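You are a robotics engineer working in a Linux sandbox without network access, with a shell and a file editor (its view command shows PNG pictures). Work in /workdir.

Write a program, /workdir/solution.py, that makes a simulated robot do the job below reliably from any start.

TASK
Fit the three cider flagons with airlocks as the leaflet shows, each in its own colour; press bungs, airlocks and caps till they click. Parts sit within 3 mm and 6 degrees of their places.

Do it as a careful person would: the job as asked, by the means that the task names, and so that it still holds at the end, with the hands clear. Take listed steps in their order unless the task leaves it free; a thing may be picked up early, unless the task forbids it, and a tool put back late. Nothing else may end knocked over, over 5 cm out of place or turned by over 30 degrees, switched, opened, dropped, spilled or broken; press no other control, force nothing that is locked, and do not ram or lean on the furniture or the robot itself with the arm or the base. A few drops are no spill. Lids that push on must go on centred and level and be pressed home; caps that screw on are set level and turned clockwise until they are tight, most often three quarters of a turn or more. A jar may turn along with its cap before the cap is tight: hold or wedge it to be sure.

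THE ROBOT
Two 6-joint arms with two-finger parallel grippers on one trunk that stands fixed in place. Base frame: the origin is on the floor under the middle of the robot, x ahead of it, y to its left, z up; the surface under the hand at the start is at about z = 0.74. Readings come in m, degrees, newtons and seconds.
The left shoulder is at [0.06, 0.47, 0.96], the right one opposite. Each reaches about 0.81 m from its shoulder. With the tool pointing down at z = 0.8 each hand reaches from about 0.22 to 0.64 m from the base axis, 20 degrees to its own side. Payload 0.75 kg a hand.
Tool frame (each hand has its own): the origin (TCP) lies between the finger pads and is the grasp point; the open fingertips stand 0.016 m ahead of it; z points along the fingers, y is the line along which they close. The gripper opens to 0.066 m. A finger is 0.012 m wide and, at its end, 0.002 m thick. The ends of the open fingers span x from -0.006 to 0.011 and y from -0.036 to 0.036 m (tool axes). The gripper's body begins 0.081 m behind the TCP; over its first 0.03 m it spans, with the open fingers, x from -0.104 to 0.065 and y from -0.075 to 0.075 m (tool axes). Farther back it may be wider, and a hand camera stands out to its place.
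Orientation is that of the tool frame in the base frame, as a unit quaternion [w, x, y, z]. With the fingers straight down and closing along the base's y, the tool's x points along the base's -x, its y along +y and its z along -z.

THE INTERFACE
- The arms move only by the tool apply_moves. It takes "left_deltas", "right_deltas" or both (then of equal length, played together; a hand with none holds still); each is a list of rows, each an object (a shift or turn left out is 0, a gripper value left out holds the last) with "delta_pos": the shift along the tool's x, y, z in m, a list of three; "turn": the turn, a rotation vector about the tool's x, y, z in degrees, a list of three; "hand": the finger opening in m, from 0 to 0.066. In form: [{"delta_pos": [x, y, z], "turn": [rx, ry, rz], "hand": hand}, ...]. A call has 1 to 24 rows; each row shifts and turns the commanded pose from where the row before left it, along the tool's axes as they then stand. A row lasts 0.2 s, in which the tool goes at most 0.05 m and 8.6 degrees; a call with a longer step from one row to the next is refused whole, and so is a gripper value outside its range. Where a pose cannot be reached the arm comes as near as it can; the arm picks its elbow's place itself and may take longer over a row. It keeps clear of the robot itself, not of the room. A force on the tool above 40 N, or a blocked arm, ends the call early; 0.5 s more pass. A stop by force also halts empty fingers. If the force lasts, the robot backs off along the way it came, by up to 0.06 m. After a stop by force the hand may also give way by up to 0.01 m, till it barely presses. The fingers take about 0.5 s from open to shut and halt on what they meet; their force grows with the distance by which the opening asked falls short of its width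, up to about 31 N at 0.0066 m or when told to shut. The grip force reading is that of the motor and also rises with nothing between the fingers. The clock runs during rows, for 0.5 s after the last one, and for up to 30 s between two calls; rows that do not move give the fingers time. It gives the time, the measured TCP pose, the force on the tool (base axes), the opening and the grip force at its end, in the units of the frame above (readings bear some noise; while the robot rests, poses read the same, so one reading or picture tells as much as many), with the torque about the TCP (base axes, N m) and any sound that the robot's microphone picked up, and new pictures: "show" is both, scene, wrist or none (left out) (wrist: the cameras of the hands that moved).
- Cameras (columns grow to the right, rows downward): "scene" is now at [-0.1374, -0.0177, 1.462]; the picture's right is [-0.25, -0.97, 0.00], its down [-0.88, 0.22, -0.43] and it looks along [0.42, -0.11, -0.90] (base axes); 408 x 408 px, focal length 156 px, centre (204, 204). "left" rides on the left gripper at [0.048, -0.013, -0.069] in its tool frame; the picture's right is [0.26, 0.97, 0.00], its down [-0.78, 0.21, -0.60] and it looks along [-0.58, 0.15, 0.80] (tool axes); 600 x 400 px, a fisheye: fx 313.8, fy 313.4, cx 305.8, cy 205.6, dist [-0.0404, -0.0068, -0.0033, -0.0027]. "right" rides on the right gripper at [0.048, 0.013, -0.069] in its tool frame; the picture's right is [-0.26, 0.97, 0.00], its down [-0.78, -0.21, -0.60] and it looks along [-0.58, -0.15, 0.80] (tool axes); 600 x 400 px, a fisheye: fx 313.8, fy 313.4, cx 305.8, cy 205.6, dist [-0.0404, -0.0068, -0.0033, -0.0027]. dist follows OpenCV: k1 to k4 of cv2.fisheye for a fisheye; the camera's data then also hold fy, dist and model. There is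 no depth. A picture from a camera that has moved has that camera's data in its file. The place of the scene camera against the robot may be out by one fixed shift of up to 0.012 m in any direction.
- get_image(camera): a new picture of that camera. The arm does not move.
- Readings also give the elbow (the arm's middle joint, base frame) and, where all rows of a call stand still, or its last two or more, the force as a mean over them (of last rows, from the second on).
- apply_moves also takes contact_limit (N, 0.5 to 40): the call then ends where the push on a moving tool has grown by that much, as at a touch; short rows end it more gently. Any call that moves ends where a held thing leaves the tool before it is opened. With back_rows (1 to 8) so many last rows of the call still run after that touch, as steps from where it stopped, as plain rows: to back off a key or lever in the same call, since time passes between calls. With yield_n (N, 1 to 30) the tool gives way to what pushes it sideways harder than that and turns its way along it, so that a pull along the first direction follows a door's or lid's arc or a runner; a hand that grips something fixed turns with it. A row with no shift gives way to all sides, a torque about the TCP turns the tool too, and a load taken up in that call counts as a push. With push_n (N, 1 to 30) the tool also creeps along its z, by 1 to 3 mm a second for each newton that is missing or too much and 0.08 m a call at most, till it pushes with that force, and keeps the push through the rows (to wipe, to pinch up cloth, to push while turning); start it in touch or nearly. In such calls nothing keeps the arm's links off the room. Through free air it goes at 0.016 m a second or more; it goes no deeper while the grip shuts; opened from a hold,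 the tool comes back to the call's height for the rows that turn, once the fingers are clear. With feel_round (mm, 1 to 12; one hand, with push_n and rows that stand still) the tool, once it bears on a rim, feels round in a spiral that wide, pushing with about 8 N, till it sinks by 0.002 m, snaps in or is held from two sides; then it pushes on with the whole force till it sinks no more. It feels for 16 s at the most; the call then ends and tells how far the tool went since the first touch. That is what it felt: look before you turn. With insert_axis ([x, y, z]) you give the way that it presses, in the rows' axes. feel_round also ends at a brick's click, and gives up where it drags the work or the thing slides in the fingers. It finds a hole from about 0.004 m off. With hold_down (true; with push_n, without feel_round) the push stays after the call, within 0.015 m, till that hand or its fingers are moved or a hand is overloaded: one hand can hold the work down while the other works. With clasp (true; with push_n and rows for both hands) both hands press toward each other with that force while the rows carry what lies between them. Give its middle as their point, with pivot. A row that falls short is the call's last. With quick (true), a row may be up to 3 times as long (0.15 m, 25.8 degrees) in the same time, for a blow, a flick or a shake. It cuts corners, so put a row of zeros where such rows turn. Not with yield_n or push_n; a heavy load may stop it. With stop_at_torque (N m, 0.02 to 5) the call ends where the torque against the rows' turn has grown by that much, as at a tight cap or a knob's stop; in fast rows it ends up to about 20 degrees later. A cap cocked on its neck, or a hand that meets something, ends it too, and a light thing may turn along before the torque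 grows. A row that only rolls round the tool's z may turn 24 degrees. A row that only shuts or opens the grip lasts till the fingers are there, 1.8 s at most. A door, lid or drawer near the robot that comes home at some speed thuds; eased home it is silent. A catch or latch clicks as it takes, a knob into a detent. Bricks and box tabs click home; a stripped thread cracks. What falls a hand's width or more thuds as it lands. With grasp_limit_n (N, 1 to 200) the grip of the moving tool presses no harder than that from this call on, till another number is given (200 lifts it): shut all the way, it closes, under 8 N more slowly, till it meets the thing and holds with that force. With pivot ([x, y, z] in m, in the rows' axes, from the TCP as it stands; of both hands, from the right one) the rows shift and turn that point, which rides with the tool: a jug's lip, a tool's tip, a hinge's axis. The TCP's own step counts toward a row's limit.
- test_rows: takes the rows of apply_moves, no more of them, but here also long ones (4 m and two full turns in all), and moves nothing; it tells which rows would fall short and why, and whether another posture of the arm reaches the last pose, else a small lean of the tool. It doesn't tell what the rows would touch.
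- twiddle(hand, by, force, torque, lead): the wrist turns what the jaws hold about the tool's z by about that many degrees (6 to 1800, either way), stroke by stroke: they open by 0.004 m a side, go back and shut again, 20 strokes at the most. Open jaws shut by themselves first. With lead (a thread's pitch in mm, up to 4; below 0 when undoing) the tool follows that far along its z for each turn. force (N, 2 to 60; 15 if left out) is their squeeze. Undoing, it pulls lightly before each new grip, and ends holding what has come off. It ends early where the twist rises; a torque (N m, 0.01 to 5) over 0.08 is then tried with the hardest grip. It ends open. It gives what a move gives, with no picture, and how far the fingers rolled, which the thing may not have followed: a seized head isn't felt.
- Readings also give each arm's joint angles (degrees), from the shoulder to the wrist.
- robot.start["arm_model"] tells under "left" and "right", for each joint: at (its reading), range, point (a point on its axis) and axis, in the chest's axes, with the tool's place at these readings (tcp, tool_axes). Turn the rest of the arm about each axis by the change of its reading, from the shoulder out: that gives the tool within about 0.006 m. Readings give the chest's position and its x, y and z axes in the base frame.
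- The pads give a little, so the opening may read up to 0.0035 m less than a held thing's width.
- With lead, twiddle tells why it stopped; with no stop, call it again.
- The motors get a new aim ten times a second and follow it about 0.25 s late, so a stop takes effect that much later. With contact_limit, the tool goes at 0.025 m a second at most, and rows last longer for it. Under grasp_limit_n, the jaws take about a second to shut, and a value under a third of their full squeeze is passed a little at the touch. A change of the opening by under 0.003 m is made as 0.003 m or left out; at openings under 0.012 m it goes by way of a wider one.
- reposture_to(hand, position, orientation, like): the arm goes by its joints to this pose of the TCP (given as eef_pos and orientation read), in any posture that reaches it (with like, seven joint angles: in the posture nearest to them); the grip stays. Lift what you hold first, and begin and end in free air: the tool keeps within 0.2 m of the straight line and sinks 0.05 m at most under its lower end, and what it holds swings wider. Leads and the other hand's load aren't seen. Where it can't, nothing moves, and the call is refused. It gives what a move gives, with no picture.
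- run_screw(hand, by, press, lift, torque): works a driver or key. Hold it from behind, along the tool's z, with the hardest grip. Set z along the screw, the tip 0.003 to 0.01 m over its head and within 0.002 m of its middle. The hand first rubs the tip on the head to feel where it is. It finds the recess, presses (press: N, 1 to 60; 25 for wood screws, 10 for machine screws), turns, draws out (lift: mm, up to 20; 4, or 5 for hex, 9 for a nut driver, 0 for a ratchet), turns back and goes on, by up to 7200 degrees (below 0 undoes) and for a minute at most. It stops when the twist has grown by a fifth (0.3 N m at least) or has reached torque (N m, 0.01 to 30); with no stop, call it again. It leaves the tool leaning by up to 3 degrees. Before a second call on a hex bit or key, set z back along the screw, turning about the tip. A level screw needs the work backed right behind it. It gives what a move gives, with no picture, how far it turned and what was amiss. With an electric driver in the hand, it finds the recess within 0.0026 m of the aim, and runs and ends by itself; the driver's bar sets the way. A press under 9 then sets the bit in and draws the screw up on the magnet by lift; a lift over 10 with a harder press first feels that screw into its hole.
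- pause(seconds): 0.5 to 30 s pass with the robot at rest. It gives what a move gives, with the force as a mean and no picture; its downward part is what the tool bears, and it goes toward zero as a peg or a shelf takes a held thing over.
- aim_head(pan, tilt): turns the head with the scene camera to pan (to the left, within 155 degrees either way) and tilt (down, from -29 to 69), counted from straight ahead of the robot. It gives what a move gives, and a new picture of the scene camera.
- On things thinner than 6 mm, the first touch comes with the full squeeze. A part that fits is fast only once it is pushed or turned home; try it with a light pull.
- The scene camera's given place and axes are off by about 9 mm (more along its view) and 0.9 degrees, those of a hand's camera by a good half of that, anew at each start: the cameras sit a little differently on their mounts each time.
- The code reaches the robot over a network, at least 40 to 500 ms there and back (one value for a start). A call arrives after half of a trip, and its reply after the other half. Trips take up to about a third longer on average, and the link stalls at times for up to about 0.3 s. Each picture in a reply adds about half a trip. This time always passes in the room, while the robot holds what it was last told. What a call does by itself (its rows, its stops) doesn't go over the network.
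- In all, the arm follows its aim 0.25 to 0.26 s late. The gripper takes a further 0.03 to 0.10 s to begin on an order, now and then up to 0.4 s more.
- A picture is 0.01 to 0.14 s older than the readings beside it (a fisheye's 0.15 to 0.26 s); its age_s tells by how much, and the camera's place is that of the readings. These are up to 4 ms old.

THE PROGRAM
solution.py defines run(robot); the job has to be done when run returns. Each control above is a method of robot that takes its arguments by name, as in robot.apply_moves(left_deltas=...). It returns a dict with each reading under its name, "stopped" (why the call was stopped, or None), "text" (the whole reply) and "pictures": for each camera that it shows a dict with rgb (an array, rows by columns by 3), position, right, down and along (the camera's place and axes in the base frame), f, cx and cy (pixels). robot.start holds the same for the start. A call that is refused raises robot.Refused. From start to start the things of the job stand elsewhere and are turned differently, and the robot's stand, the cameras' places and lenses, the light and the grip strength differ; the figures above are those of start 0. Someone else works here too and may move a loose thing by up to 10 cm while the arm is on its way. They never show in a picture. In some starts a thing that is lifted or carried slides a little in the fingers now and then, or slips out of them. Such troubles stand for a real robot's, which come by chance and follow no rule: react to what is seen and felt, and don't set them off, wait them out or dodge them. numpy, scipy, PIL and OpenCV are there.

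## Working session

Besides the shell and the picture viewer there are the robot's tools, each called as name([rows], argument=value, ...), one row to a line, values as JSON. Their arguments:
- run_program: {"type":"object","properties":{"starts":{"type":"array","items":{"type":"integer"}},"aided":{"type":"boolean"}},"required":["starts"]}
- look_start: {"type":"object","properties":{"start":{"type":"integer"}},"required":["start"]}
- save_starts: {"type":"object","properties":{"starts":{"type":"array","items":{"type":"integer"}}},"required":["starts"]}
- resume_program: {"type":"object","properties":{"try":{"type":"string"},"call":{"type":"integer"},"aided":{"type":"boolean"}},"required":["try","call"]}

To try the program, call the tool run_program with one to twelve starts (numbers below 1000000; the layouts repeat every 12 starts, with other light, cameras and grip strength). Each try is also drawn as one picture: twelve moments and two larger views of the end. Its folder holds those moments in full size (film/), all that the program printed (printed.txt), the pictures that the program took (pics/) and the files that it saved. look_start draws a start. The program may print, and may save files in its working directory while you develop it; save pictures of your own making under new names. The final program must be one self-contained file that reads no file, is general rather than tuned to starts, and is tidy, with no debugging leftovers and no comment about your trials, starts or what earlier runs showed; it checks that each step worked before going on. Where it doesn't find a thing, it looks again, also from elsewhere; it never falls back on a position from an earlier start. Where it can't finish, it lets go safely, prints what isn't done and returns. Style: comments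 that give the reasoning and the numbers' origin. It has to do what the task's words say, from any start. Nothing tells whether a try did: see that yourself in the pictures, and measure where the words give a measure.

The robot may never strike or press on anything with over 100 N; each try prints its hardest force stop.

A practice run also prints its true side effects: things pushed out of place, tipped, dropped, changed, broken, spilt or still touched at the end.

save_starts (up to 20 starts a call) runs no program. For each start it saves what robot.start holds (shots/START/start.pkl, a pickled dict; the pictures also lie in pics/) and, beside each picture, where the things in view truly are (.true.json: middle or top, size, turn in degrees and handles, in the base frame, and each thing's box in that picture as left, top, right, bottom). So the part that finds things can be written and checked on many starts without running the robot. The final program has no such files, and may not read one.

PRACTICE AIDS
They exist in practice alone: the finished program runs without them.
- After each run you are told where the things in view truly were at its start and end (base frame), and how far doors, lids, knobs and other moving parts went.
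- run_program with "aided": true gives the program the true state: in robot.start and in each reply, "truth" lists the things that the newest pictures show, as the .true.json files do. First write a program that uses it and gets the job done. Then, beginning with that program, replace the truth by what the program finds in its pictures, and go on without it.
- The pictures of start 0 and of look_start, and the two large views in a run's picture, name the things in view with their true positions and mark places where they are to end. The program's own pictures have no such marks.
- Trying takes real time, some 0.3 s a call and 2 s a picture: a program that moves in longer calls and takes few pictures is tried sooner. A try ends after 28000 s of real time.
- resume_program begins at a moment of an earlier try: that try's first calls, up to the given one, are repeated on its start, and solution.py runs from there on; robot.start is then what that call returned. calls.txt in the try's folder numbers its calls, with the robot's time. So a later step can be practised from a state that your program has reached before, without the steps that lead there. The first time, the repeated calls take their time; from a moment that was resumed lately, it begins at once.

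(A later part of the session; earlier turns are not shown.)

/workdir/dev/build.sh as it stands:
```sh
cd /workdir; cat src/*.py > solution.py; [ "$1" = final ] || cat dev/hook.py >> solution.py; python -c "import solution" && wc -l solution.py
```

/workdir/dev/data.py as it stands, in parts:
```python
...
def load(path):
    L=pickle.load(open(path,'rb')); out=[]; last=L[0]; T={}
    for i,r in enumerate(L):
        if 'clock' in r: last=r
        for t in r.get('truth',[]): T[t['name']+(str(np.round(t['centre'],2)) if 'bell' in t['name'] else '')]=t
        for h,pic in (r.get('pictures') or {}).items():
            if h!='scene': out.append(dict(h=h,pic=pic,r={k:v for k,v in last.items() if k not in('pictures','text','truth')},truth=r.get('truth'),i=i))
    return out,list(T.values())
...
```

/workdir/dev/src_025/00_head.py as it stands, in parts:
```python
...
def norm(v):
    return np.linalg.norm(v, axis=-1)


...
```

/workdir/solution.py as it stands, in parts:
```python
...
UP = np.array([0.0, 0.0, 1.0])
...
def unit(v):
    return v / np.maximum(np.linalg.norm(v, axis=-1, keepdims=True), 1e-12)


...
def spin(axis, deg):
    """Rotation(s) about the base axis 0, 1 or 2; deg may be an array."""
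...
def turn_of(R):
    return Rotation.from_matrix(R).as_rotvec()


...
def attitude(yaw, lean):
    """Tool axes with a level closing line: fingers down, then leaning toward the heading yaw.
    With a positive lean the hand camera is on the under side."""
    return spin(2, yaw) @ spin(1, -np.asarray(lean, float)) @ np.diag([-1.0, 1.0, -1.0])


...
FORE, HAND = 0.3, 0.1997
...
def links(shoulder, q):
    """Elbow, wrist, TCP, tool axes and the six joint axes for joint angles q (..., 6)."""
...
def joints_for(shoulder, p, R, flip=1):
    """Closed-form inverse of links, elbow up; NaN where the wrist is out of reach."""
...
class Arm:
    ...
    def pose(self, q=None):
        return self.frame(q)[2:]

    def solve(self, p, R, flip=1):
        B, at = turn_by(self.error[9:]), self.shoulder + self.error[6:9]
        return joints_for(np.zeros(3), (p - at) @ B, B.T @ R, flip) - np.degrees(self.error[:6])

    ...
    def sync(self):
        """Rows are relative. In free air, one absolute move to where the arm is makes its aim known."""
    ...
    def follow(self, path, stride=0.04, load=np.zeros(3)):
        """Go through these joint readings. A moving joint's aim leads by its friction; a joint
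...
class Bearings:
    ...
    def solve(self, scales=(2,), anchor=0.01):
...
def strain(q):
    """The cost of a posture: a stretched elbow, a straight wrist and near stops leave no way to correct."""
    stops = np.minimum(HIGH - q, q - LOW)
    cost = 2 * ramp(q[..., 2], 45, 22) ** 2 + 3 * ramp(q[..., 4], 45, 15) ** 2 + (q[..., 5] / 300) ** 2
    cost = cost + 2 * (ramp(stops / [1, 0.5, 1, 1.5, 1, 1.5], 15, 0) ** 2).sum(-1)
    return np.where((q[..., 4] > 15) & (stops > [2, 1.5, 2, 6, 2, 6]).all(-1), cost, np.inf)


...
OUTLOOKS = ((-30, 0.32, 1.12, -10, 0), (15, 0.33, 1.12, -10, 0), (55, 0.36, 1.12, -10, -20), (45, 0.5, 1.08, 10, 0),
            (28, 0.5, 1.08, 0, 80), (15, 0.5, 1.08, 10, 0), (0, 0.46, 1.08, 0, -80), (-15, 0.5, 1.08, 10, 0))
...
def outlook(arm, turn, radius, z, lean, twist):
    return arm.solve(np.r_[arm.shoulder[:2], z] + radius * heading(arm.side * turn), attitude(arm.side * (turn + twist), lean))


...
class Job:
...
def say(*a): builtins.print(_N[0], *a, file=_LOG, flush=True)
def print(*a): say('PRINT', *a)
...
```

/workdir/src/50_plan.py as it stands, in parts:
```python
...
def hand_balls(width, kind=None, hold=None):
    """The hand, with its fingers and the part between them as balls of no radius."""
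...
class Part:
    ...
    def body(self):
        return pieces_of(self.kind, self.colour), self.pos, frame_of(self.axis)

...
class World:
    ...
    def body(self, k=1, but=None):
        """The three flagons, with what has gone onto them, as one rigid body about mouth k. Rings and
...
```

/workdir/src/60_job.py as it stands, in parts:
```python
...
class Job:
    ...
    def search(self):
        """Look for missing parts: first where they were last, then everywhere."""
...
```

run_program(starts=[6,9,4], aided=true)

```text
start 6: the program ran to its end; ended at 1029 s after 491 calls; force stops 0; side effects: none; picture: runs/026_start6/film.png
truly, at the start (base frame, m): red neck ring middle [0.358, 0.34, 0.746], turned 88.0 degrees; green neck ring middle [0.508, 0.367, 0.746], turned -117.0 degrees; float bell middle [0.545, -0.407, 0.761], turned -145.0 degrees; purple neck ring middle [0.503, 0.252, 0.746], turned 171.0 degrees; float bell middle [0.309, -0.436, 0.761], turned 128.0 degrees; red bung middle [0.662, 0.248, 0.753], turned -132.0 degrees; red airlock middle [0.549, -0.014, 0.757], turned -34.0 degrees; red dust cap middle [0.338, -0.229, 0.751], turned -16.0 degrees; green bung middle [0.546, 0.449, 0.753], turned 147.0 degrees; green airlock middle [0.601, -0.312, 0.757], turned -115.0 degrees; green dust cap middle [0.359, -0.353, 0.751], turned 134.0 degrees; purple bung middle [0.388, 0.249, 0.753], turned 158.0 degrees; purple airlock middle [0.327, -0.072, 0.757], turned 126.0 degrees; purple dust cap middle [0.558, -0.089, 0.751], turned 56.0 degrees; flagon carrier middle [0.45, 0.0, 0.81], turned -90.0 degrees; airlock stand middle [0.445, -0.32, 0.753], turned -90.0 degrees
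truly, at the end (base frame, m): red neck ring middle [0.358, 0.34, 0.746], turned 88.0 degrees; float bell middle [0.555, 0.114, 0.761], turned 91.0 degrees; green neck ring middle [0.508, 0.367, 0.746], turned -117.0 degrees; float bell middle [0.545, -0.407, 0.761], turned -145.0 degrees; purple neck ring middle [0.503, 0.252, 0.746], turned 171.0 degrees; float bell middle [0.309, -0.436, 0.761], turned 128.0 degrees; red bung middle [0.662, 0.248, 0.753], turned -132.0 degrees; red airlock middle [0.299, 0.09, 0.757], turned 180.0 degrees; red dust cap middle [0.338, -0.229, 0.751], turned -16.0 degrees; green bung middle [0.546, 0.449, 0.753], turned 147.0 degrees; green airlock middle [0.601, -0.312, 0.757], turned -115.0 degrees; green dust cap middle [0.359, -0.353, 0.751], turned 134.0 degrees; purple bung middle [0.388, 0.249, 0.753], turned 158.0 degrees; purple airlock middle [0.444, -0.502, 0.757], turned 89.0 degrees; purple dust cap middle [0.535, -0.261, 0.751], turned -12.0 degrees

start 9: the program ran to its end; ended at 318 s after 157 calls; force stops 0; side effects: none; picture: runs/026_start9/film.png
truly, at the start (base frame, m): red neck ring middle [0.352, 0.252, 0.746], turned 66.0 degrees; float bell middle [0.629, -0.216, 0.761], turned -99.0 degrees; green neck ring middle [0.374, 0.108, 0.746], turned -63.0 degrees; float bell middle [0.349, -0.352, 0.761], turned 122.0 degrees; purple neck ring middle [0.531, 0.272, 0.746], turned -63.0 degrees; float bell middle [0.364, -0.569, 0.761], turned -164.0 degrees; red bung middle [0.623, 0.136, 0.753], turned -56.0 degrees; red airlock middle [0.647, -0.596, 0.757], turned 76.0 degrees; red dust cap middle [0.741, -0.356, 0.751], turned -39.0 degrees; green bung middle [0.344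, -0.087, 0.753], turned -116.0 degrees; green airlock middle [0.592, -0.484, 0.757], turned -156.0 degrees; green dust cap middle [0.513, -0.629, 0.751], turned -18.0 degrees; purple bung middle [0.708, 0.256, 0.753], turned 167.0 degrees; purple airlock middle [0.626, -0.05, 0.757], turned -51.0 degrees; purple dust cap middle [0.399, -0.222, 0.751], turned 59.0 degrees; flagon carrier middle [0.5, -0.15, 0.81], turned -90.0 degrees
truly, at the end (base frame, m): red neck ring middle [0.352, 0.252, 0.746], turned 66.0 degrees; float bell middle [0.629, -0.216, 0.761], turned -99.0 degrees; green neck ring middle [0.374, 0.108, 0.746], turned -63.0 degrees; float bell middle [0.349, -0.352, 0.761], turned 122.0 degrees; purple neck ring middle [0.531, 0.272, 0.746], turned -63.0 degrees; float bell middle [0.364, -0.569, 0.761], turned -164.0 degrees; red bung middle [0.623, 0.136, 0.753], turned -56.0 degrees; red airlock middle [0.647, -0.596, 0.757], turned 76.0 degrees; red dust cap middle [0.741, -0.356, 0.751], turned -39.0 degrees; green bung middle [0.344, -0.087, 0.753], turned -116.0 degrees; green airlock middle [0.592, -0.484, 0.757], turned -156.0 degrees; green dust cap middle [0.513, -0.629, 0.751], turned -18.0 degrees; purple bung middle [0.708, 0.256, 0.753], turned 167.0 degrees; purple airlock middle [0.375, -0.445, 0.757], turned 30.0 degrees; purple dust cap middle [0.345, -0.187, 0.751], turned -1.0 degrees; airlock stand middle [0.495, -0.47, 0.753], turned -90.0 degrees

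start 4: the program ran to its end; ended at 350 s after 173 calls; force stops 0; side effects: none; picture: runs/026_start4/film.png
truly, at the start (base frame, m): red neck ring middle [0.373, 0.087, 0.746], turned -84.0 degrees; float bell middle [0.385, -0.139, 0.761], turned 84.0 degrees; green neck ring middle [0.656, 0.262, 0.746], turned -32.0 degrees; float bell middle [0.335, -0.323, 0.761], turned -24.0 degrees; purple neck ring middle [0.357, 0.238, 0.746], turned 4.0 degrees; float bell middle [0.653, -0.459, 0.761], turned -157.0 degrees; red bung middle [0.638, 0.401, 0.753], turned 2.0 degrees; red airlock middle [0.408, -0.435, 0.757], turned 130.0 degrees; red dust cap middle [0.397, -0.059, 0.751], turned -127.0 degrees; green bung middle [0.585, 0.185, 0.753], turned 83.0 degrees; green airlock middle [0.39, -0.31, 0.757], turned -87.0 degrees; green dust cap middle [0.66, -0.238, 0.751], turned -13.0 degrees; purple bung middle [0.491, 0.328, 0.753], turned 31.0 degrees; purple airlock middle [0.635, -0.009, 0.757], turned 123.0 degrees; purple dust cap middle [0.593, -0.309, 0.751], turned -14.0 degrees; flagon carrier middle [0.5, -0.05, 0.81], turned -90.0 degrees
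truly, at the end (base frame, m): red neck ring middle [0.513, 0.242, 0.746], turned 18.0 degrees; float bell middle [0.385, -0.139, 0.761], turned 84.0 degrees; green neck ring middle [0.656, 0.262, 0.746], turned -32.0 degrees; float bell middle [0.335, -0.323, 0.761], turned -24.0 degrees; purple neck ring middle [0.357, 0.238, 0.746], turned 4.0 degrees; float bell middle [0.653, -0.459, 0.761], turned -157.0 degrees; red bung middle [0.638, 0.401, 0.753], turned 2.0 degrees; red airlock middle [0.408, -0.435, 0.757], turned 130.0 degrees; red dust cap middle [0.357, -0.098, 0.751], turned -172.0 degrees; green bung middle [0.585, 0.185, 0.753], turned 83.0 degrees; green airlock middle [0.39, -0.31, 0.757], turned -87.0 degrees; green dust cap middle [0.66, -0.238, 0.751], turned -13.0 degrees; purple bung middle [0.491, 0.328, 0.753], turned 31.0 degrees; purple airlock middle [0.349, -0.21, 0.757], turned 29.0 degrees; purple dust cap middle [0.593, -0.309, 0.751], turned -14.0 degrees
```

```bash
cd /workdir; for s in 6 9 4; do echo == $s; grep -E "PRINT|Trace|real|swing|found row|take|!!" runs/026_start$s/log.txt | cut -c1-110 | head -34; done; awk '/swing/{f++} f>=1&&f<=2' runs/026_start6/log.txt | grep -E "load|swing|!!|arrive|grip" | cut -c1-120 | head -30;  awk '/swing/{f++} f>=1&&f<=2' runs/026_start9/log.txt | grep -E "load|swing|!!" | cut -c1-120 | head -40
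```

```text
== 6
44 take purple airlock [329.9 -72.2 757. ] clock 76.7
66 swing -1 94 row [452.    5.9 880. ] yaw 0.4 clock 144.4
94 found row [404.5   5.2 880. ] -14.86456255949448
94 take purple cap [562.5 -84.8 751.5] clock 188.5
113 take red airlock [551.9  -9.6 757. ] clock 228.5
132 swing -1 -92 row [404.5   5.2 880. ] yaw -14.9 clock 271.9
135   !! None None REACH
136   !! None None REACH
137   !! None None REACH
138   !! None None REACH
139   !! None None REACH
140   !! None None REACH
151 found row [404.3   5.5 880. ] -14.9825741919612
151 PRINT sliding the carrier: the grip on the carrier failed
151 swing -1 -93 row [404.3   5.5 880. ] yaw -15.0 clock 307.5
154   !! None None REACH
156   !! None None REACH
158   !! None None REACH
159   !! None None REACH
160   !! None None REACH
161   !! None None REACH
162   !! None None REACH
163   !! None None REACH
174 found row [404.3   5.2 880. ] -14.996088548525321
174 PRINT sliding the carrier: the grip on the carrier failed
174 swing -1 -92 row [404.3   5.2 880. ] yaw -15.0 clock 355.6
177   !! None None REACH
179   !! None None REACH
181   !! None None REACH
182   !! None None REACH
183   !! None None REACH
184   !! None None REACH
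185   !! None None REACH
186   !! None None REACH
== 9
44 take purple cap [ 404.5 -215.6  751.5] clock 78.7
66 swing 1 94 row [ 504.6 -141.5  880. ] yaw 0.7 clock 146.2
103 found row [ 458.4 -149.3  880. ] 15.498757250262596
103 take purple airlock [630.7 -40.5 757. ] clock 209.9
124 swing 1 -90 row [ 458.4 -149.3  880. ] yaw 15.5 clock 256.1
156 found row [ 505.2 -140.1  880. ] 0.6640313889335645
157 PRINT not done: red ring, green ring, purple ring, red bung, green bung, purple bung, red airlock, green a
157 real time 194.23684644699097
== 4
44 take red ring [379.3  86.4 746. ] clock 77.5
63 take red cap [401.8 -60.4 751.5] clock 141.8
85 swing 1 94 row [505.1 -51.9 880. ] yaw -0.3 clock 182.9
120 found row [456.9 -63.2 880. ] 15.3002583727201
120 take purple airlock [640.6 -13.1 757. ] clock 242.5
144 swing 1 -94 row [456.9 -63.2 880. ] yaw 15.3 clock 297.4
172 found row [505.8 -59.6 880. ] 0.36965660760182906
173 PRINT not done: red ring, green ring, purple ring, red bung, green bung, purple bung, red airlock, green a
173 real time 211.19278264045715
66 swing -1 94 row [452.    5.9 880. ] yaw 0.4 clock 144.4
66 arrive right lean -20 roll 7 cost 4.8 q [30 61 42 13 93 25] clock 144.4
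71        grip 12.3 33.4
72        go1 z 800.5 miss [ 4.4 -4.2 -0.3] F [30.3 12.2 -1.7] load 6.6
73        go1 z 800.5 miss [ 3.9 -4.9 -0.3] F [30.  10.4 -1.5] load 9.0
74        go1 z 800.5 miss [ 3.6 -5.1 -0.3] F [30.2 10.1 -1.9] load 11.2
75        go1 z 800.5 miss [ 1.6 -6.2 -0.4] F [28.1  8.2 -1.3] load 13.3
76        go1 z 800.5 miss [ 2.  -6.7 -0.3] F [28.2  7.7 -3.1] load 14.3
77        go1 z 800.5 miss [ 1.8 -7.3 -0.1] F [27.4  6.6 -1.6] load 15.6
78        go1 z 800.5 miss [ 1.8 -7.5 -0.1] F [26.2  5.3 -2.1] load 16.9
79        go1 z 800.5 miss [ 1.  -8.1 -0.1] F [26.1  5.  -2.2] load 18.2
80        go1 z 800.5 miss [-0.5 -8.3  0.1] F [25.5  2.5 -1.9] load 19.2
81        go1 z 800.5 miss [ 0.7 -8.3 -0.2] F [25.   1.9 -2. ] load 19.6
82        go1 z 800.5 miss [-0.5 -8.7 -0.1] F [24.3  1.6 -1.8] load 20.6
83        go1 z 800.5 miss [-0.5 -8.4  0. ] F [23.   0.2 -1.3] load 21.2
84        go1 z 800.5 miss [-1.1 -8.2  0.1] F [21.3  0.8 -2. ] load 21.8
85        go1 z 800.5 miss [-1.6 -8.4  0. ] F [22.2 -0.3 -1.3] load 21.9
86        go1 z 800.5 miss [-1.4 -8.  -0. ] F [21.4 -0.4 -0.9] load 21.9
94 arrive right lean 20 roll 0 cost 0.0 q [38 59 53 -3 50 -1] clock 188.5
105        grip 39.5 19.6
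107 arrive right lean 20 roll 0 cost 0.1 q [ 31  44  84 -28  47  76] clock 217.8
113 arrive right lean 15 roll 30 cost 2.6 q [ 44  62  51 -16  38  87] clock 228.5
123        grip 7.3 33.3
125 arrive right lean 14 roll -8 cost 0.2 q [ 69  63  44  -4  60 -24] clock 256.5
132 swing -1 -92 row [404.5   5.2 880. ] yaw -14.9 clock 271.9
132 arrive right lean -50 roll -7 cost 3.7 q [ 74  32 117 -75  55 -31] clock 271.9
135   !! None None REACH
136   !! None None REACH
137   !! None None REACH
138   !! None None REACH
66 swing 1 94 row [ 504.6 -141.5  880. ] yaw 0.7 clock 146.2
75        go1 z 796.6 miss [ 2.7 -1.2  1. ] F [7.7 3.9 0. ] load 6.6
76        go1 z 796.6 miss [ 3.6 -0.7  1.1] F [8.8 4.7 0.9] load 8.0
77        go1 z 796.6 miss [ 3.9 -0.3  1.1] F [7.8 7.9 0.8] load 10.0
78        go1 z 796.6 miss [ 3.5 -0.   1.3] F [7.1 8.6 1.8] load 12.1
79        go1 z 796.6 miss [3.4 0.1 1.3] F [ 5.6 11.1  1. ] load 14.1
80        go1 z 796.6 miss [2.8 0.3 1.3] F [ 7.6 10.1  0.6] load 15.9
81        go1 z 796.6 miss [1.7 0.1 1.5] F [ 6.9 11.6 -0.1] load 17.5
82        go1 z 796.6 miss [1.9 0.2 1.3] F [ 7.2 12.6  0.6] load 18.4
83        go1 z 796.6 miss [ 1.6 -0.1  1.6] F [ 6.3 14.9  0.9] load 19.5
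84        go1 z 796.6 miss [ 1.8 -0.3  1.6] F [ 4.5 16.2  1.8] load 20.3
85        go1 z 796.6 miss [ 0.6 -0.9  1.9] F [ 6.3 15.8  1. ] load 21.3
86        go1 z 796.6 miss [ 0.2 -1.8  1.7] F [ 6.3 16.1  1.9] load 21.5
87        go1 z 796.6 miss [ 0.8 -1.8  1.9] F [ 6.6 19.1  0.9] load 21.5
88        go1 z 796.6 miss [-0.  -2.   1.8] F [ 7.  14.7  0.2] load 21.7
89        go1 z 796.6 miss [-1.4 -2.5  1.9] F [ 6.7 17.7  0.3] load 21.5
90        go1 z 796.6 miss [ 0.3 -2.3  2.2] F [ 6.5 17.1  0.3] load 20.5
91        go1 z 796.6 miss [-0.6 -2.8  2.3] F [ 7.3 17.8  0.7] load 20.3
92        go1 z 796.6 miss [-0.1 -2.6  2.3] F [ 6.  19.2  0.8] load 19.6
93        go1 z 796.6 miss [ 1.3 -2.1  2.4] F [ 6.  19.8  1.3] load 19.1
124 swing 1 -90 row [ 458.4 -149.3  880. ] yaw 15.5 clock 256.1
132        go1 z 796.3 miss [-5.8 -4.1  0.6] F [ -4.1 -16.8  -7.5] load 6.6
133        go1 z 796.3 miss [-6.1 -4.2  0.6] F [ -6.9 -17.7  -8.8] load 10.2
134        go1 z 796.3 miss [-5.1 -3.7  0.5] F [ -8.5 -15.3  -5.9] load 14.0
135        go1 z 796.3 miss [1.6 0.3 0.6] F [ -4.2 -17.1 -13.5] load 17.2
136        go1 z 796.3 miss [-1.2 -0.7  0.5] F [ -7.5 -16.8 -10.9] load 16.4
137        go1 z 796.3 miss [-1.1 -0.4  0.7] F [ -8.2 -15.  -11.2] load 17.1
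138        go1 z 796.3 miss [ 0.2 -0.   0.5] F [ -7.4 -14.6 -12. ] load 17.8
139        go1 z 796.3 miss [ 0.2 -0.   0.7] F [ -7.7 -13.2 -11.1] load 17.6
140        go1 z 796.3 miss [0.5 0.  0.6] F [ -7.  -13.4 -11.3] load 17.5
141        go1 z 796.3 miss [1.1 0.4 0.7] F [ -5.7 -13.8 -11.8] load 17.3
142        go1 z 796.3 miss [0.3 0.2 0.9] F [ -6.7 -12.8 -11.1] load 16.6
143        go1 z 796.3 miss [1.1 0.4 0.8] F [ -5.1 -13.1 -12.1] load 16.5
144        go1 z 796.3 miss [-0.1  0.3  0.8] F [ -5.8 -11.6 -11.3] load 15.9
145        go1 z 796.3 miss [0.1 0.3 0.9] F [ -6.3 -11.1 -11.2] load 15.9
146        go1 z 796.3 miss [0.7 0.1 0.8] F [ -5.1  -9.9 -12.1] load 15.9
```

```bash
cd /workdir; python - <<'E'
import pickle
D=pickle.load(open('/workdir/runs/026_start6/d.pkl','rb'))
for i in range(132,141): c=D['calls'][i]; print(i+1,c['right_eef_pos'],c['right_joint angles'],c['right_elbow'],c['left_joint angles'])
E
awk '$1>=132 && $1<142' runs/026_start6/log.txt | cut -c1-130; grep -E "arrive" runs/026_start6/log.txt | tail -8| cut -c1-130
cat > dev/extra.py <<'E'
def work(self):
    r, l = self.arms
    for a in (l, r):
        a.sync(); a.follow([outlook(a, *OUTLOOKS[0])])
    for q in ([74, 32, 117, -75, 55, -31], [73, 61, 55, -41, 76, -70]):
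        q = np.array(q, float); up = r.solve(r.pose(q)[0] + 0.2 * UP, r.pose(q)[1]); aim = r.aim
        rows = r.rows([up], 0.2)[-24:] if False else None
        r.aim = aim
        try: r.sync(); r.follow([np.r_[q[0], -15, 70, q[3], 70, q[5]], up])
        except Setback as e: say(e)
        say(self.link.state['text'][:700])
        R = r.pose()[1]
        t = self.link.robot.test_rows(right_deltas=[{'delta_pos': (R.T @ [0, 0, -0.02]).tolist()}] * 10)
        say({k: v for k, v in t.items() if k != 'pictures'})
        r.adrift = True; r.sync(); r.follow([np.r_[q[0], -15, 70, q[3], 70, q[5]]])
Job.work = work
E
sh dev/build.sh; cat dev/extra.py >> solution.py
```

```text
133 [0.2809, -0.1341, 0.8543] [79.7, 23.5, 0.0, 117.8, -65.9, 59.7, -35.0] [0.091, -0.2978, 1.2109] [-28.8, -1.9, 0.0, 81.1, -2.1, 109.1, 0.9]
134 [0.2809, -0.1344, 0.8544] [79.7, 23.5, 0.0, 117.8, -65.9, 59.8, -35.2] [0.091, -0.2989, 1.2109] [-28.8, -1.9, 0.0, 81.1, -2.1, 109.1, 0.9]
135 [0.2808, -0.1345, 0.8545] [79.7, 23.5, 0.0, 117.9, -65.9, 59.8, -35.2] [0.091, -0.2989, 1.2109] [-28.8, -1.9, 0.0, 81.1, -2.1, 109.1, 0.9]
136 [0.2808, -0.1346, 0.8545] [79.7, 23.5, 0.0, 117.9, -65.9, 59.8, -35.2] [0.091, -0.2989, 1.2109] [-28.8, -1.9, 0.0, 81.1, -2.1, 109.1, 0.9]
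137 [0.2809, -0.1348, 0.8547] [79.8, 23.5, 0.0, 117.9, -65.9, 59.8, -35.2] [0.091, -0.2989, 1.2109] [-28.8, -1.9, 0.0, 81.1, -2.1, 109.1, 0.9]
138 [0.2809, -0.1349, 0.8547] [79.8, 23.4, 0.0, 117.9, -65.9, 59.8, -35.3] [0.0908, -0.299, 1.2118] [-28.8, -2.0, 0.0, 81.1, -2.1, 109.1, 0.9]
139 [0.2809, -0.135, 0.8547] [79.8, 23.4, 0.0, 118.0, -65.9, 59.8, -35.3] [0.0908, -0.299, 1.2118] [-28.8, -2.0, 0.0, 81.1, -2.1, 109.1, 0.9]
140 [0.2808, -0.1351, 0.8548] [79.8, 23.4, 0.0, 118.0, -66.0, 59.8, -35.3] [0.0908, -0.299, 1.2118] [-28.8, -2.0, 0.0, 81.1, -2.1, 109.1, 0.9]
141 [0.2809, -0.1347, 0.8552] [79.8, 23.4, 0.0, 118.0, -66.2, 59.8, -35.3] [0.0908, -0.299, 1.2118] [-28.8, -2.0, 0.0, 81.1, -2.1, 109.1, 0.9]
132 swing -1 -92 row [404.5   5.2 880. ] yaw -14.9 clock 271.9
132 arrive right lean -50 roll -7 cost 3.7 q [ 74  32 117 -75  55 -31] clock 271.9
135   !! None None REACH
135        go6 z 805.2 miss [-31.9   8.8  43.2] F [ 2.4  8.  -0.4] 
136   !! None None REACH
136        go1 z 797.1 miss [-37.7   9.1  51.3] F [1.7 7.3 1.2] 
137   !! None None REACH
137        go1 z 797.1 miss [-37.6   8.9  51.5] F [1.9 7.5 0.5] 
138   !! None None REACH
138        go1 z 797.1 miss [-37.6   8.8  51.5] F [ 1.7  7.8 -0.6] 
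139   !! None None REACH
139        go1 z 797.1 miss [-37.6   8.7  51.5] F [2.1 6.9 0.2] 
140   !! None None REACH
140        go1 z 797.1 miss [-37.7   8.6  51.6] F [1.6 7.2 0.7] 
141        grip 0.0 24.1
308 arrive right lean -50 roll -7 cost 3.7 q [ 74  32 117 -75  55 -31] clock 640.6
331 arrive right lean -50 roll -7 cost 3.7 q [ 74  32 117 -75  55 -31] clock 688.8
354 arrive right lean -50 roll -7 cost 3.7 q [ 74  32 117 -75  55 -31] clock 736.6
375 arrive right lean -50 roll -7 cost 3.7 q [ 74  32 117 -75  55 -31] clock 782.5
398 arrive right lean -50 roll -7 cost 3.7 q [ 74  32 117 -75  55 -31] clock 830.4
421 arrive right lean -50 roll -7 cost 3.7 q [ 74  32 117 -75  55 -31] clock 878.5
444 arrive right lean -50 roll -7 cost 3.7 q [ 74  32 117 -75  55 -31] clock 926.6
467 arrive right lean -50 roll -7 cost 3.7 q [ 74  32 117 -75  55 -31] clock 974.3
1883 solution.py
```

run_program(starts=[0], aided=true)

```text
start 0: the program ran to its end; ended at 30 s after 13 calls; force stops 0; side effects: none; picture: runs/027_start0/film.png
truly, at the start (base frame, m): red neck ring middle [0.33, -0.066, 0.746], turned 128.0 degrees; float bell middle [0.3, -0.524, 0.761], turned 119.0 degrees; green neck ring middle [0.528, 0.039, 0.746], turned -149.0 degrees; float bell middle [0.256, -0.506, 0.761], turned -14.0 degrees; purple neck ring middle [0.263, -0.424, 0.746], turned -10.0 degrees; float bell middle [0.516, -0.701, 0.761], turned 3.0 degrees; red bung middle [0.499, -0.054, 0.753], turned -123.0 degrees; red airlock middle [0.528, -0.306, 0.757], turned -53.0 degrees; red dust cap middle [0.292, -0.618, 0.751], turned -7.0 degrees; green bung middle [0.569, -0.221, 0.753], turned 10.0 degrees; green airlock middle [0.514, -0.599, 0.757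], turned -160.0 degrees; green dust cap middle [0.592, -0.408, 0.751], turned -29.0 degrees; purple bung middle [0.34, 0.169, 0.753], turned 45.0 degrees; purple airlock middle [0.46, -0.725, 0.757], turned -94.0 degrees; purple dust cap middle [0.298, -0.172, 0.751], turned -130.0 degrees; flagon carrier middle [0.4, -0.3, 0.81], turned -90.0 degrees
truly, at the end (base frame, m): red neck ring middle [0.33, -0.066, 0.746], turned 128.0 degrees; float bell middle [0.3, -0.524, 0.761], turned 119.0 degrees; green neck ring middle [0.528, 0.039, 0.746], turned -149.0 degrees; float bell middle [0.256, -0.506, 0.761], turned -14.0 degrees; purple neck ring middle [0.263, -0.424, 0.746], turned -10.0 degrees; float bell middle [0.516, -0.701, 0.761], turned 3.0 degrees; red bung middle [0.499, -0.054, 0.753], turned -123.0 degrees; red airlock middle [0.528, -0.306, 0.757], turned -53.0 degrees; red dust cap middle [0.292, -0.618, 0.751], turned -7.0 degrees; green bung middle [0.569, -0.221, 0.753], turned 10.0 degrees; green airlock middle [0.514, -0.599, 0.757], turned -160.0 degrees; green dust cap middle [0.592, -0.408, 0.751], turned -29.0 degrees; purple bung middle [0.34, 0.169, 0.753], turned 45.0 degrees; purple airlock middle [0.46, -0.725, 0.757], turned -94.0 degrees; purple dust cap middle [0.298, -0.172, 0.751], turned -130.0 degrees
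```

```bash
cd /workdir; cut -c1-900 runs/027_start0/log.txt | head -40
```

```text
6 clock: 16.9
left_eef_pos: [0.3331, 0.6286, 1.121]
left_orientation: [-0.082, -0.257, 0.963, -0.022]
left_ft_force: [5.3, 3.4, 1.1]
left_wrist_torque: [0.04, -0.14, 0.01]
left_width: 0.0661
left_grasp_force: 0.0
left_joint angles: [-30.2, -0.9, 0.0, 80.0, 0.0, 110.6, -0.4]
left_elbow: [0.107, 0.4981, 1.261]
right_eef_pos: [0.3186, -0.1388, 1.0064]
right_orientation: [-0.004, 0.888, -0.118, 0.444]
right_ft_force: [0.5, 1.6, 3.8]
right_wrist_torque: [0.1, -0.05, 0.11]
right_width: 0.0661
right_grasp_force: 0.0
right_joint angles: [74.0, 6.3, 0.0, 108.2, -57.6, 68.7, -66.8]
right_elbow: [0.085, -0.3818, 1.2519]
right joints allow a turn about the tool's z of: [240.0, -100.0]
chest position: [0.0
6 {'stopped': None, 'text': "right hand would fall short: row 8, 9, 10 (row 8: the arm would meet the robot's body; short by 0.018 m and 0.0 degrees; no clear posture reaches the last pose from here; it does with the tool turned by [-8.0, 25.0, -15.0] degrees about the base axes)", 'right hand would fall short': "row 8, 9, 10 (row 8: the arm would meet the robot's body; short by 0.018 m and 0.0 degrees; no clear posture reaches the last pose from here; it does with the tool turned by [-8.0, 25.0, -15.0] degrees about the base axes)", 'truth': [{'name': 'red neck ring', 'centre': [0.33, -0.066, 0.746], 'size': [0.056, 0.056, 0.012], 'yaw': 128.0, 'tilt': 0, 'foot_top_z': [0.74, 0.752]}, {'name': 'float bell', 'centre': [0.3, -0.524, 0.761], 'size': [0.022, 0.022, 0.043], 'yaw': 119.0, 'tilt': 0, 'foot_top_z': [0.74, 0.783]}, {'name': 'green neck ring', 'centre': [0.528, 0.039, 0.746], 'si
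9 clock: 25.6
left_eef_pos: [0.3322, 0.6285, 1.1215]
left_orientation: [-0.081, -0.257, 0.963, -0.022]
left_ft_force: [4.1, 2.9, 1.3]
left_wrist_torque: [0.0, -0.07, 0.01]
left_width: 0.0661
left_grasp_force: 0.1
left_joint angles: [-30.2, -1.1, 0.0, 80.1, -0.1, 110.7, -0.4]
left_elbow: [0.1069, 0.4971, 1.2609]
right_eef_pos: [0.3391, 0.0106, 0.9656]
right_orientation: [0.089, 0.923, -0.18, 0.329]
right_ft_force: [-7.2, -21.1, -3.4]
right_wrist_torque: [0.23, -0.1, 0.18]
right_width: 0.0661
right_grasp_force: 0.1
right_joint angles: [73.0, 47.5, 0.0, 42.4, -39.5, 95.9, -87.1]
right_elbow: [0.1371, -0.22, 1.1192]
right joints allow a turn about the tool's z of: [260.0, -80.0]
chest position: [0
9 {'stopped': None, 'text': 'every row is in reach', 'every row is in reach': '', 'truth': [{'name': 'red neck ring', 'centre': [0.33, -0.066, 0.746], 'size': [0.056, 0.056, 0.012], 'yaw': 128.0, 'tilt': 0, 'foot_top_z': [0.74, 0.752]}, {'name': 'float bell', 'centre': [0.3, -0.524, 0.761], 'size': [0.022, 0.022, 0.043], 'yaw': 119.0, 'tilt': 0, 'foot_top_z': [0.74, 0.783]}, {'name': 'green neck ring', 'centre': [0.528, 0.039, 0.746], 'size': [0.056, 0.056, 0.012], 'yaw': -149.0, 'tilt': 0, 'foot_top_z': [0.74, 0.752]}, {'name': 'float bell', 'centre': [0.256, -0.506, 0.761], 'size': [0.022, 0.022, 0.043], 'yaw': -14.0, 'tilt': 0, 'foot_top_z': [0.74, 0.783]}, {'name': 'purple neck ring', 'centre': [0.263, -0.424, 0.746], 'size': [0.056, 0.056, 0.012], 'yaw': -10.0, 'tilt': 0, 'foot_top_z': [0.74, 0.752]}, {'name': 'float bell', 'centre': [0.516, -0.701, 0.761], 'size': [0.022, 0.022, 0.
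```

```bash
cd /workdir; cat > dev/extra.py <<'E'
import re
def work(self):
    r, l = self.arms
    for a in (l, r):
        a.sync(); a.follow([outlook(a, *OUTLOOKS[0])])
    rng = np.random.default_rng(0); out = []
    for arm in (r, l):
        q0 = np.array([45. * arm.side, 10, 80, 0, 70, 0]); arm.follow([q0])
        p0, R0 = links(arm.shoulder, arm.aim)[2:4]
        for n in range(260 if arm is r else 100):
            while True:
                R = attitude(rng.uniform(-180, 180), rng.uniform(-60, 60)) @ spin(0, rng.uniform(-20, 20))
                w = np.array([rng.uniform(0.26, 0.34), rng.uniform(-0.35, 0.1) * arm.side, rng.uniform(0.85, 1.25)])
                d = unit(np.array([-1, rng.uniform(-0.3, 0.8) * arm.side, rng.uniform(-0.5, 0.2)]))
                P = w + HAND * R[:, 2] + np.arange(22)[:, None] * 0.012 * d
                Q = joints_for(arm.shoulder, P, R)
                if np.isfinite(strain(Q)).all() and np.abs(np.diff(Q, axis=0)).max() < 12 and np.abs(Q[:, 5]).max() < 130 and np.abs(Q[:, 3]).max() < 100: break
            pm, Rm = links(arm.shoulder, (arm.aim + Q[0]) / 2)[2:4]
            rows = [{'delta_pos': (A.T @ (b - a)).tolist(), 'turn': np.degrees(turn_of(A.T @ B)).tolist()} for a, A, b, B in ((p0, R0, pm, Rm), (pm, Rm, P[0], R))]
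            rows += [{'delta_pos': (R.T @ d * 0.012).tolist()}] * 21
            try: t = self.link.robot.test_rows(**{arm.name + '_deltas': rows})['text'].split('\n')[0]
            except Exception as e: t = 'ERR ' + str(e)
            out.append((arm.name, Q, t[:300]))
        arm.follow([outlook(arm, *OUTLOOKS[0])])
    pickle.dump(out, open('body.pkl', 'wb'))
Job.work = work
E
sh dev/build.sh; cat dev/extra.py >> solution.py
```

```text
1883 solution.py
```

run_program(starts=[9])

```text
start 9: the program ran to its end; ended at 89 s after 368 calls; force stops 0; side effects: none; picture: runs/028_start9/film.png
truly, at the start (base frame, m): red neck ring middle [0.352, 0.252, 0.746], turned 66.0 degrees; float bell middle [0.629, -0.216, 0.761], turned -99.0 degrees; green neck ring middle [0.374, 0.108, 0.746], turned -63.0 degrees; float bell middle [0.349, -0.352, 0.761], turned 122.0 degrees; purple neck ring middle [0.531, 0.272, 0.746], turned -63.0 degrees; float bell middle [0.364, -0.569, 0.761], turned -164.0 degrees; red bung middle [0.623, 0.136, 0.753], turned -56.0 degrees; red airlock middle [0.647, -0.596, 0.757], turned 76.0 degrees; red dust cap middle [0.741, -0.356, 0.751], turned -39.0 degrees; green bung middle [0.344, -0.087, 0.753], turned -116.0 degrees; green airlock middle [0.592, -0.484, 0.757], turned -156.0 degrees; green dust cap middle [0.513, -0.629, 0.751], turned -18.0 degrees; purple bung middle [0.708, 0.256, 0.753], turned 167.0 degrees; purple airlock middle [0.626, -0.05, 0.757], turned -51.0 degrees; purple dust cap middle [0.399, -0.222, 0.751], turned 59.0 degrees; flagon carrier middle [0.5, -0.15, 0.81], turned -90.0 degrees
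truly, at the end (base frame, m): red neck ring middle [0.352, 0.252, 0.746], turned 66.0 degrees; float bell middle [0.629, -0.216, 0.761], turned -99.0 degrees; green neck ring middle [0.374, 0.108, 0.746], turned -63.0 degrees; float bell middle [0.349, -0.352, 0.761], turned 122.0 degrees; purple neck ring middle [0.531, 0.272, 0.746], turned -63.0 degrees; float bell middle [0.364, -0.569, 0.761], turned -164.0 degrees; red bung middle [0.623, 0.136, 0.753], turned -56.0 degrees; red airlock middle [0.647, -0.596, 0.757], turned 76.0 degrees; red dust cap middle [0.741, -0.356, 0.751], turned -39.0 degrees; green bung middle [0.344, -0.087, 0.753], turned -116.0 degrees; green airlock middle [0.592, -0.484, 0.757], turned -156.0 degrees; green dust cap middle [0.513, -0.629, 0.751], turned -18.0 degrees; purple bung middle [0.708, 0.256, 0.753], turned 167.0 degrees; purple airlock middle [0.626, -0.05, 0.757], turned -51.0 degrees; purple dust cap middle [0.399, -0.222, 0.751], turned 59.0 degrees; airlock stand middle [0.495, -0.47, 0.753], turned -90.0 degrees
```

```bash
cd /workdir/dev; cat > r10.py <<'E'
from lib import *
import re,collections
out=pickle.load(open('/workdir/runs/028_start9/body.pkl','rb'))
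print(collections.Counter(re.sub(r'[-\d.]+,? ?','',t)[:110] for _,_,t in out).most_common(8))
np.set_printoptions(precision=3,suppress=True,linewidth=200)
B=[]
for nm,Q,t in out:
    m=re.search(r'short: rows? (\d+).*\(row (\d+): ([^;]*)',t)
    if m and 'body' in m.group(3) and int(m.group(2))>3:
        i=int(m.group(2))-2; sh=np.array([.06,-.47 if nm=='right' else .47,.96]); e,w,p,R,_=links(sh,(Q[i]+Q[i-1])/2); B.append((nm,e,w,p,R,Q[i]))
print(len(B))
for b in sorted(B,key=lambda b:b[2][2])[::max(len(B)//40,1)]: print(b[0],'w',b[2],'%.3f'%norm(b[2][:2]),'tcp',b[3],'x',b[4][:,0].round(1),b[5].round())
pickle.dump(B,open('B.pkl','wb'))
E
python r10.py
```

```text
[('every row is in reach', 173), ("right hand would fall short: row (row : the arm would meet the robot's body; short by m and degrees; no clear ", 130), ("left hand would fall short: row (row : the arm would meet the robot's body; short by m and degrees; no clear p", 53), ("right hand would fall short: row (row : the arm would meet the robot's body; short by m and degrees; another p", 3), ("left hand would fall short: row (row : the arm would meet the robot's body; short by m and degrees; another po", 1)]
165
right w [ 0.211 -0.232  0.815] 0.313 tcp [ 0.226 -0.314  0.633] x [-0.6 -0.7  0.3] [ 59.  49. 129. -39.  27.  44.]
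right w [ 0.207 -0.004  0.842] 0.207 tcp [ 0.227 -0.068  0.653] x [-0.8 -0.6  0.1] [ 73.  59.  80. -13.  58.  41.]
right w [ 0.211 -0.137  0.856] 0.251 tcp [ 0.184 -0.114  0.659] x [-0.6  0.7  0.2] [ 67.  44. 113.  27.  22.  91.]
left w [0.258 0.03  0.864] 0.259 tcp [ 0.201 -0.023  0.68 ] x [-0.8 -0.5  0.4] [-67.  55.  83. -35.  40. -73.]
right w [ 0.286 -0.005  0.872] 0.286 tcp [0.223 0.006 0.683] x [ 0.6 -0.8 -0.3] [ 65.  58.  72.  22.  57. -79.]
right w [ 0.171 -0.173  0.882] 0.243 tcp [ 0.326 -0.245  0.778] x [ 0.5 -0.2  0.9] [ 71.  36. 127. -75.  62. -24.]
right w [ 0.249 -0.034  0.889] 0.252 tcp [0.256 0.02  0.697] x [ 0.4 -0.9 -0.2] [ 67.  50.  87.   9.  29. -52.]
left w [ 0.18  -0.006  0.901] 0.180 tcp [0.324 0.078 0.79 ] x [0.5 0.2 0.8] [-76.  51.  82.  55.  79.  48.]
right w [ 0.274 -0.134  0.906] 0.305 tcp [ 0.235 -0.191  0.718] x [-0.6  0.8 -0.1] [ 58.  39. 109.   1.  53. 114.]
right w [ 0.278 -0.08   0.909] 0.289 tcp [ 0.222 -0.22   0.778] x [-0.2 -0.6  0.8] [62. 44. 95. -5. 90. -5.]
right w [ 0.277 -0.066  0.917] 0.285 tcp [ 0.224 -0.192  0.771] x [-0.1 -0.7  0.7] [ 62.  44.  92.  -3.  86. -15.]
right w [ 0.28  -0.19   0.922] 0.338 tcp [ 0.229 -0.221  0.731] x [ 0.8 -0.6 -0.1] [ 53.  32. 119.   9.  46. -96.]
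right w [ 0.234 -0.108  0.928] 0.258 tcp [ 0.338 -0.137  0.759] x [0.8 0.3 0.5] [ 65.  35. 109. -51.  43. -88.]
right w [ 0.219 -0.001  0.934] 0.219 tcp [ 0.273 -0.048  0.748] x [-0.2 -1.   0.2] [ 72.  48.  81. -22.  62.   3.]
right w [ 0.188 -0.026  0.942] 0.190 tcp [ 0.321 -0.131  0.837] x [ 0.5 -0.2  0.8] [ 75.  41.  92. -52.  83. -54.]
right w [ 0.313 -0.205  0.948] 0.374 tcp [ 0.202 -0.235  0.785] x [-0.8 -0.2  0.6] [ 47.  28. 117.  19.  67.  21.]
left w [0.23  0.203 0.952] 0.306 tcp [0.294 0.198 0.763] x [0.7 0.6 0.2] [-58.  22. 129.  43.  23.  44.]
left w [0.175 0.161 0.96 ] 0.238 tcp [0.259 0.222 0.789] x [-0.9 -0.1 -0.5] [ -71.   23.  125.   41.   50. -110.]
right w [ 0.24  -0.026  0.965] 0.242 tcp [ 0.253 -0.051  0.767] x [ 0.  -1.   0.1] [ 69.  40.  88.  -7.  58. -19.]
left w [0.219 0.283 0.968] 0.358 tcp [0.239 0.38  0.795] x [0.3 0.8 0.5] [-51.  12. 144.  31.  48.  32.]
left w [0.198 0.031 0.975] 0.200 tcp [0.249 0.028 0.782] x [-0.9  0.4 -0.2] [-73.  37.  92.  19.  47. -61.]
right w [ 0.211 -0.27   0.978] 0.342 tcp [ 0.23  -0.402  0.83 ] x [ 0.2 -0.7  0.7] [ 54.  10. 143. -31.  63. -25.]
right w [ 0.249 -0.001  0.983] 0.249 tcp [0.228 0.02  0.785] x [-0.7  0.7  0.1] [ 69.  43.  79.   9.  55. 107.]
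right w [0.183 0.023 0.987] 0.184 tcp [ 0.214 -0.039  0.8  ] x [-0.9  0.3 -0.2] [ 77.  43.  77. -13.  76. 100.]
right w [ 0.172 -0.051  0.991] 0.179 tcp [ 0.24  -0.026  0.805] x [ 0.8 -0.5  0.2] [ 76.  31. 100. -27.  40. -53.]
right w [ 0.248 -0.163  0.993] 0.297 tcp [ 0.233 -0.102  0.804] x [ 0.4 -0.9 -0.3] [ 59.  21. 119.  26.  30. -75.]
right w [ 0.311 -0.317  0.999] 0.444 tcp [ 0.158 -0.387  0.892] x [-0.5 -0.2  0.8] [ 32.  11. 134.   6.  92.   6.]
right w [ 0.24  -0.178  1.003] 0.299 tcp [ 0.223 -0.213  0.807] x [-0.9 -0.5  0.2] [ 59.  16. 123.  -1.  52.  30.]
right w [ 0.111 -0.081  1.005] 0.137 tcp [ 0.03  -0.187  0.857] x [-0.2 -0.7  0.6] [ 83.  24. 110.  20.  84.   5.]
left w [0.254 0.168 1.011] 0.305 tcp [0.211 0.104 0.827] x [ 0.5  0.8 -0.4] [-58.  18. 118. -34.  39.  92.]
left w [0.21  0.198 1.015] 0.288 tcp [0.09  0.223 0.857] x [-0.7  0.5  0.6] [-62.  11. 130. -30.  69. -12.]
right w [ 0.159 -0.161  1.018] 0.226 tcp [ 0.19  -0.207  0.826] x [ 1.  -0.1  0.2] [ 73.  13. 125. -16.  53. -91.]
left w [0.162 0.278 1.02 ] 0.322 tcp [0.202 0.229 0.831] x [-0.9  0.4 -0.3] [-63.  -4. 148.  13.  18. -49.]
left w [0.19  0.243 1.026] 0.308 tcp [0.205 0.334 0.848] x [0.4 0.8 0.4] [-61.   2. 139.  19.  62.  40.]
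right w [ 0.097 -0.065  1.027] 0.117 tcp [ 0.127 -0.168  0.859] x [ 0.6 -0.7  0.5] [ 86.  23. 105. -11.  83. -37.]
left w [0.192 0.276 1.033] 0.336 tcp [0.148 0.328 0.845] x [-0.1  1.   0.3] [-57.  -3. 144.  -3.  59.  26.]
right w [ 0.184 -0.162  1.035] 0.245 tcp [ 0.198 -0.084  0.852] x [-0.3 -0.9 -0.4] [ 69.  11. 123.  12.  23. -15.]
right w [ 0.169 -0.025  1.04 ] 0.171 tcp [0.206 0.046 0.857] x [ 0.4 -0.9 -0.3] [ 77.  30.  91.  -9.  37. -29.]
right w [ 0.215 -0.258  1.045] 0.336 tcp [ 0.168 -0.288  0.853] x [-0.9 -0.3  0.3] [ 55.  -1. 138.   7.  59.  33.]
right w [ 0.167 -0.227  1.049] 0.281 tcp [ 0.146 -0.211  0.851] x [-0.2 -1.  -0.1] [ 68.  -1. 136.  11.  43. -18.]
right w [ 0.103 -0.037  1.053] 0.109 tcp [0.114 0.006 0.858] x [-0.7 -0.7 -0.2] [85. 25. 96. -3. 46. 42.]
right w [ 0.1   -0.353  1.117] 0.367 tcp [ 0.155 -0.387  0.928] x [ 0.7 -0.6  0.3] [ 73. -43. 154. -19.  75. -62.]
```

```bash
cd /workdir/dev; cat > r11.py <<'E'
from lib import *
np.set_printoptions(precision=3,suppress=True,linewidth=200)
B=[b for b in pickle.load(open('B.pkl','rb')) if b[3][2]>0.72]
balls=hand_balls(0.066)
def gaps(X,Z,who=False):
    o=[]
    for nm,e,w,p,R,q in B:
        P=p+balls[:,:3]@R.T; a,b=P[:,0]-X,P[:,2]-Z
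        g=np.hypot(a.clip(0),b.clip(0))+np.maximum(a,b).clip(None,0)-balls[:,3]
        o.append((g.min(),*balls[g.argmin(),:3],*P[g.argmin()]))
    return np.array(o)
best=min(((np.std(gaps(X,Z)[:,0]),X,Z) for X in np.arange(.13,.24,.01) for Z in np.arange(.78,.88,.01)))
print(best); g=gaps(*best[1:]); print(np.percentile(g[:,0],[0,5,25,50,75,95,100]))
for r in g[np.argsort(g[:,0])][[0,1,2,3,-8,-7,-6,-5,-4,-3,-2,-1]]: print(r)
for q in([79.7,23.5,117.9,-65.9,59.8,-35.2],[74.6,55.3,56.7,-40.1,79.6,-70.2]):
    B=[('r',*links(np.array([.06,-.47,.96]),np.array(q))[:4],q)]; print(gaps(*best[1:]))
E
python r11.py
```

```text
(np.float64(0.014555728351163493), np.float64(0.17000000000000004), np.float64(0.8500000000000001))
[-0.039 -0.031 -0.017 -0.011 -0.001  0.006  0.059]
[-0.039 -0.12  -0.045 -0.081  0.11  -0.198  0.814]
[-0.036 -0.12   0.045 -0.081  0.117  0.073  0.817]
[-0.035 -0.12  -0.009 -0.081  0.138 -0.113  0.818]
[-0.035  0.     0.    -0.2    0.179  0.014  0.866]
[ 0.006  0.017  0.053 -0.025  0.173 -0.413  0.855]
[ 0.007  0.022  0.062 -0.045  0.177 -0.163  0.848]
[ 0.008  0.007  0.035  0.018  0.178 -0.205  0.774]
[ 0.029 -0.003  0.035  0.018  0.131 -0.361  0.879]
[ 0.039 -0.12   0.045 -0.081  0.173  0.336  0.892]
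[ 0.04  -0.003 -0.035  0.018  0.122  0.362  0.89 ]
[ 0.042 -0.12   0.045 -0.081  0.119  0.303  0.895]
[ 0.059 -0.003  0.035  0.018  0.137 -0.416  0.909]
[[-0.037 -0.12   0.045 -0.101  0.123 -0.135  0.816]]
[[-0.021 -0.12   0.045 -0.12   0.152  0.041  0.832]]
```

```bash
cd /workdir/dev; cat >> r11.py <<'E'
B=[b for b in pickle.load(open('B.pkl','rb')) if b[3][2]>0.72]
for nm,e,w,p,R,q in B:
    P=p+balls[:,:3]@R.T; a,b=P[:,0]-.17,P[:,2]-.85
    g=(np.hypot(a.clip(0),b.clip(0))+np.maximum(a,b).clip(None,0)-balls[:,3]).min()
    sh=np.array([.06,-.47 if nm=='right' else .47]); a=norm(P[:,:2]-sh)-.09; b=P[:,2]-.98
    g2=(np.hypot(a.clip(0),b.clip(0))+np.maximum(a,b).clip(None,0)-balls[:,3]).min()
    if g>0.003: print('%.3f %.3f'%(g,g2),q.round(),p)
E
python r11.py | tail -22
```

```text
[ 0.007  0.022  0.062 -0.045  0.177 -0.163  0.848]
[ 0.008  0.007  0.035  0.018  0.178 -0.205  0.774]
[ 0.029 -0.003  0.035  0.018  0.131 -0.361  0.879]
[ 0.039 -0.12   0.045 -0.081  0.173  0.336  0.892]
[ 0.04  -0.003 -0.035  0.018  0.122  0.362  0.89 ]
[ 0.042 -0.12   0.045 -0.081  0.119  0.303  0.895]
[ 0.059 -0.003  0.035  0.018  0.137 -0.416  0.909]
[[-0.037 -0.12   0.045 -0.101  0.123 -0.135  0.816]]
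[[-0.021 -0.12   0.045 -0.12   0.152  0.041  0.832]]
0.004 0.271 [ 60.  29. 105.  67.  37. -91.] [0.216 0.011 0.84 ]
0.029 0.014 [ 32.  11. 134.   6.  92.   6.] [ 0.158 -0.387  0.892]
0.007 0.155 [ 59.  16. 123.  -1.  52.  30.] [ 0.223 -0.213  0.807]
0.059 -0.023 [ 73. -43. 154. -19.  75. -62.] [ 0.155 -0.387  0.928]
0.006 0.030 [ 38.   5. 145. -24.  62.  -4.] [ 0.223 -0.44   0.834]
0.005 0.317 [68. 45. 72.  3. 85. -9.] [ 0.225 -0.055  0.808]
0.005 0.220 [  58.   23.  110.   30.   53. -116.] [ 0.203 -0.102  0.83 ]
0.004 0.359 [69. 38. 80. 22. 45. -8.] [0.218 0.073 0.836]
0.008 0.149 [ 47.  28. 117.  19.  67.  21.] [ 0.202 -0.235  0.785]
0.042 -0.023 [-79. -21. 152.  32.  93.  45.] [0.18  0.432 0.945]
0.003 0.347 [-69.  47.  60. -14.  85.  80.] [ 0.199 -0.019  0.845]
0.039 -0.039 [-60. -29. 159.  44.  80.  47.] [0.22  0.475 0.931]
0.040 0.002 [-46. -18. 144.  -1.  83. -24.] [0.14  0.388 0.914]
```

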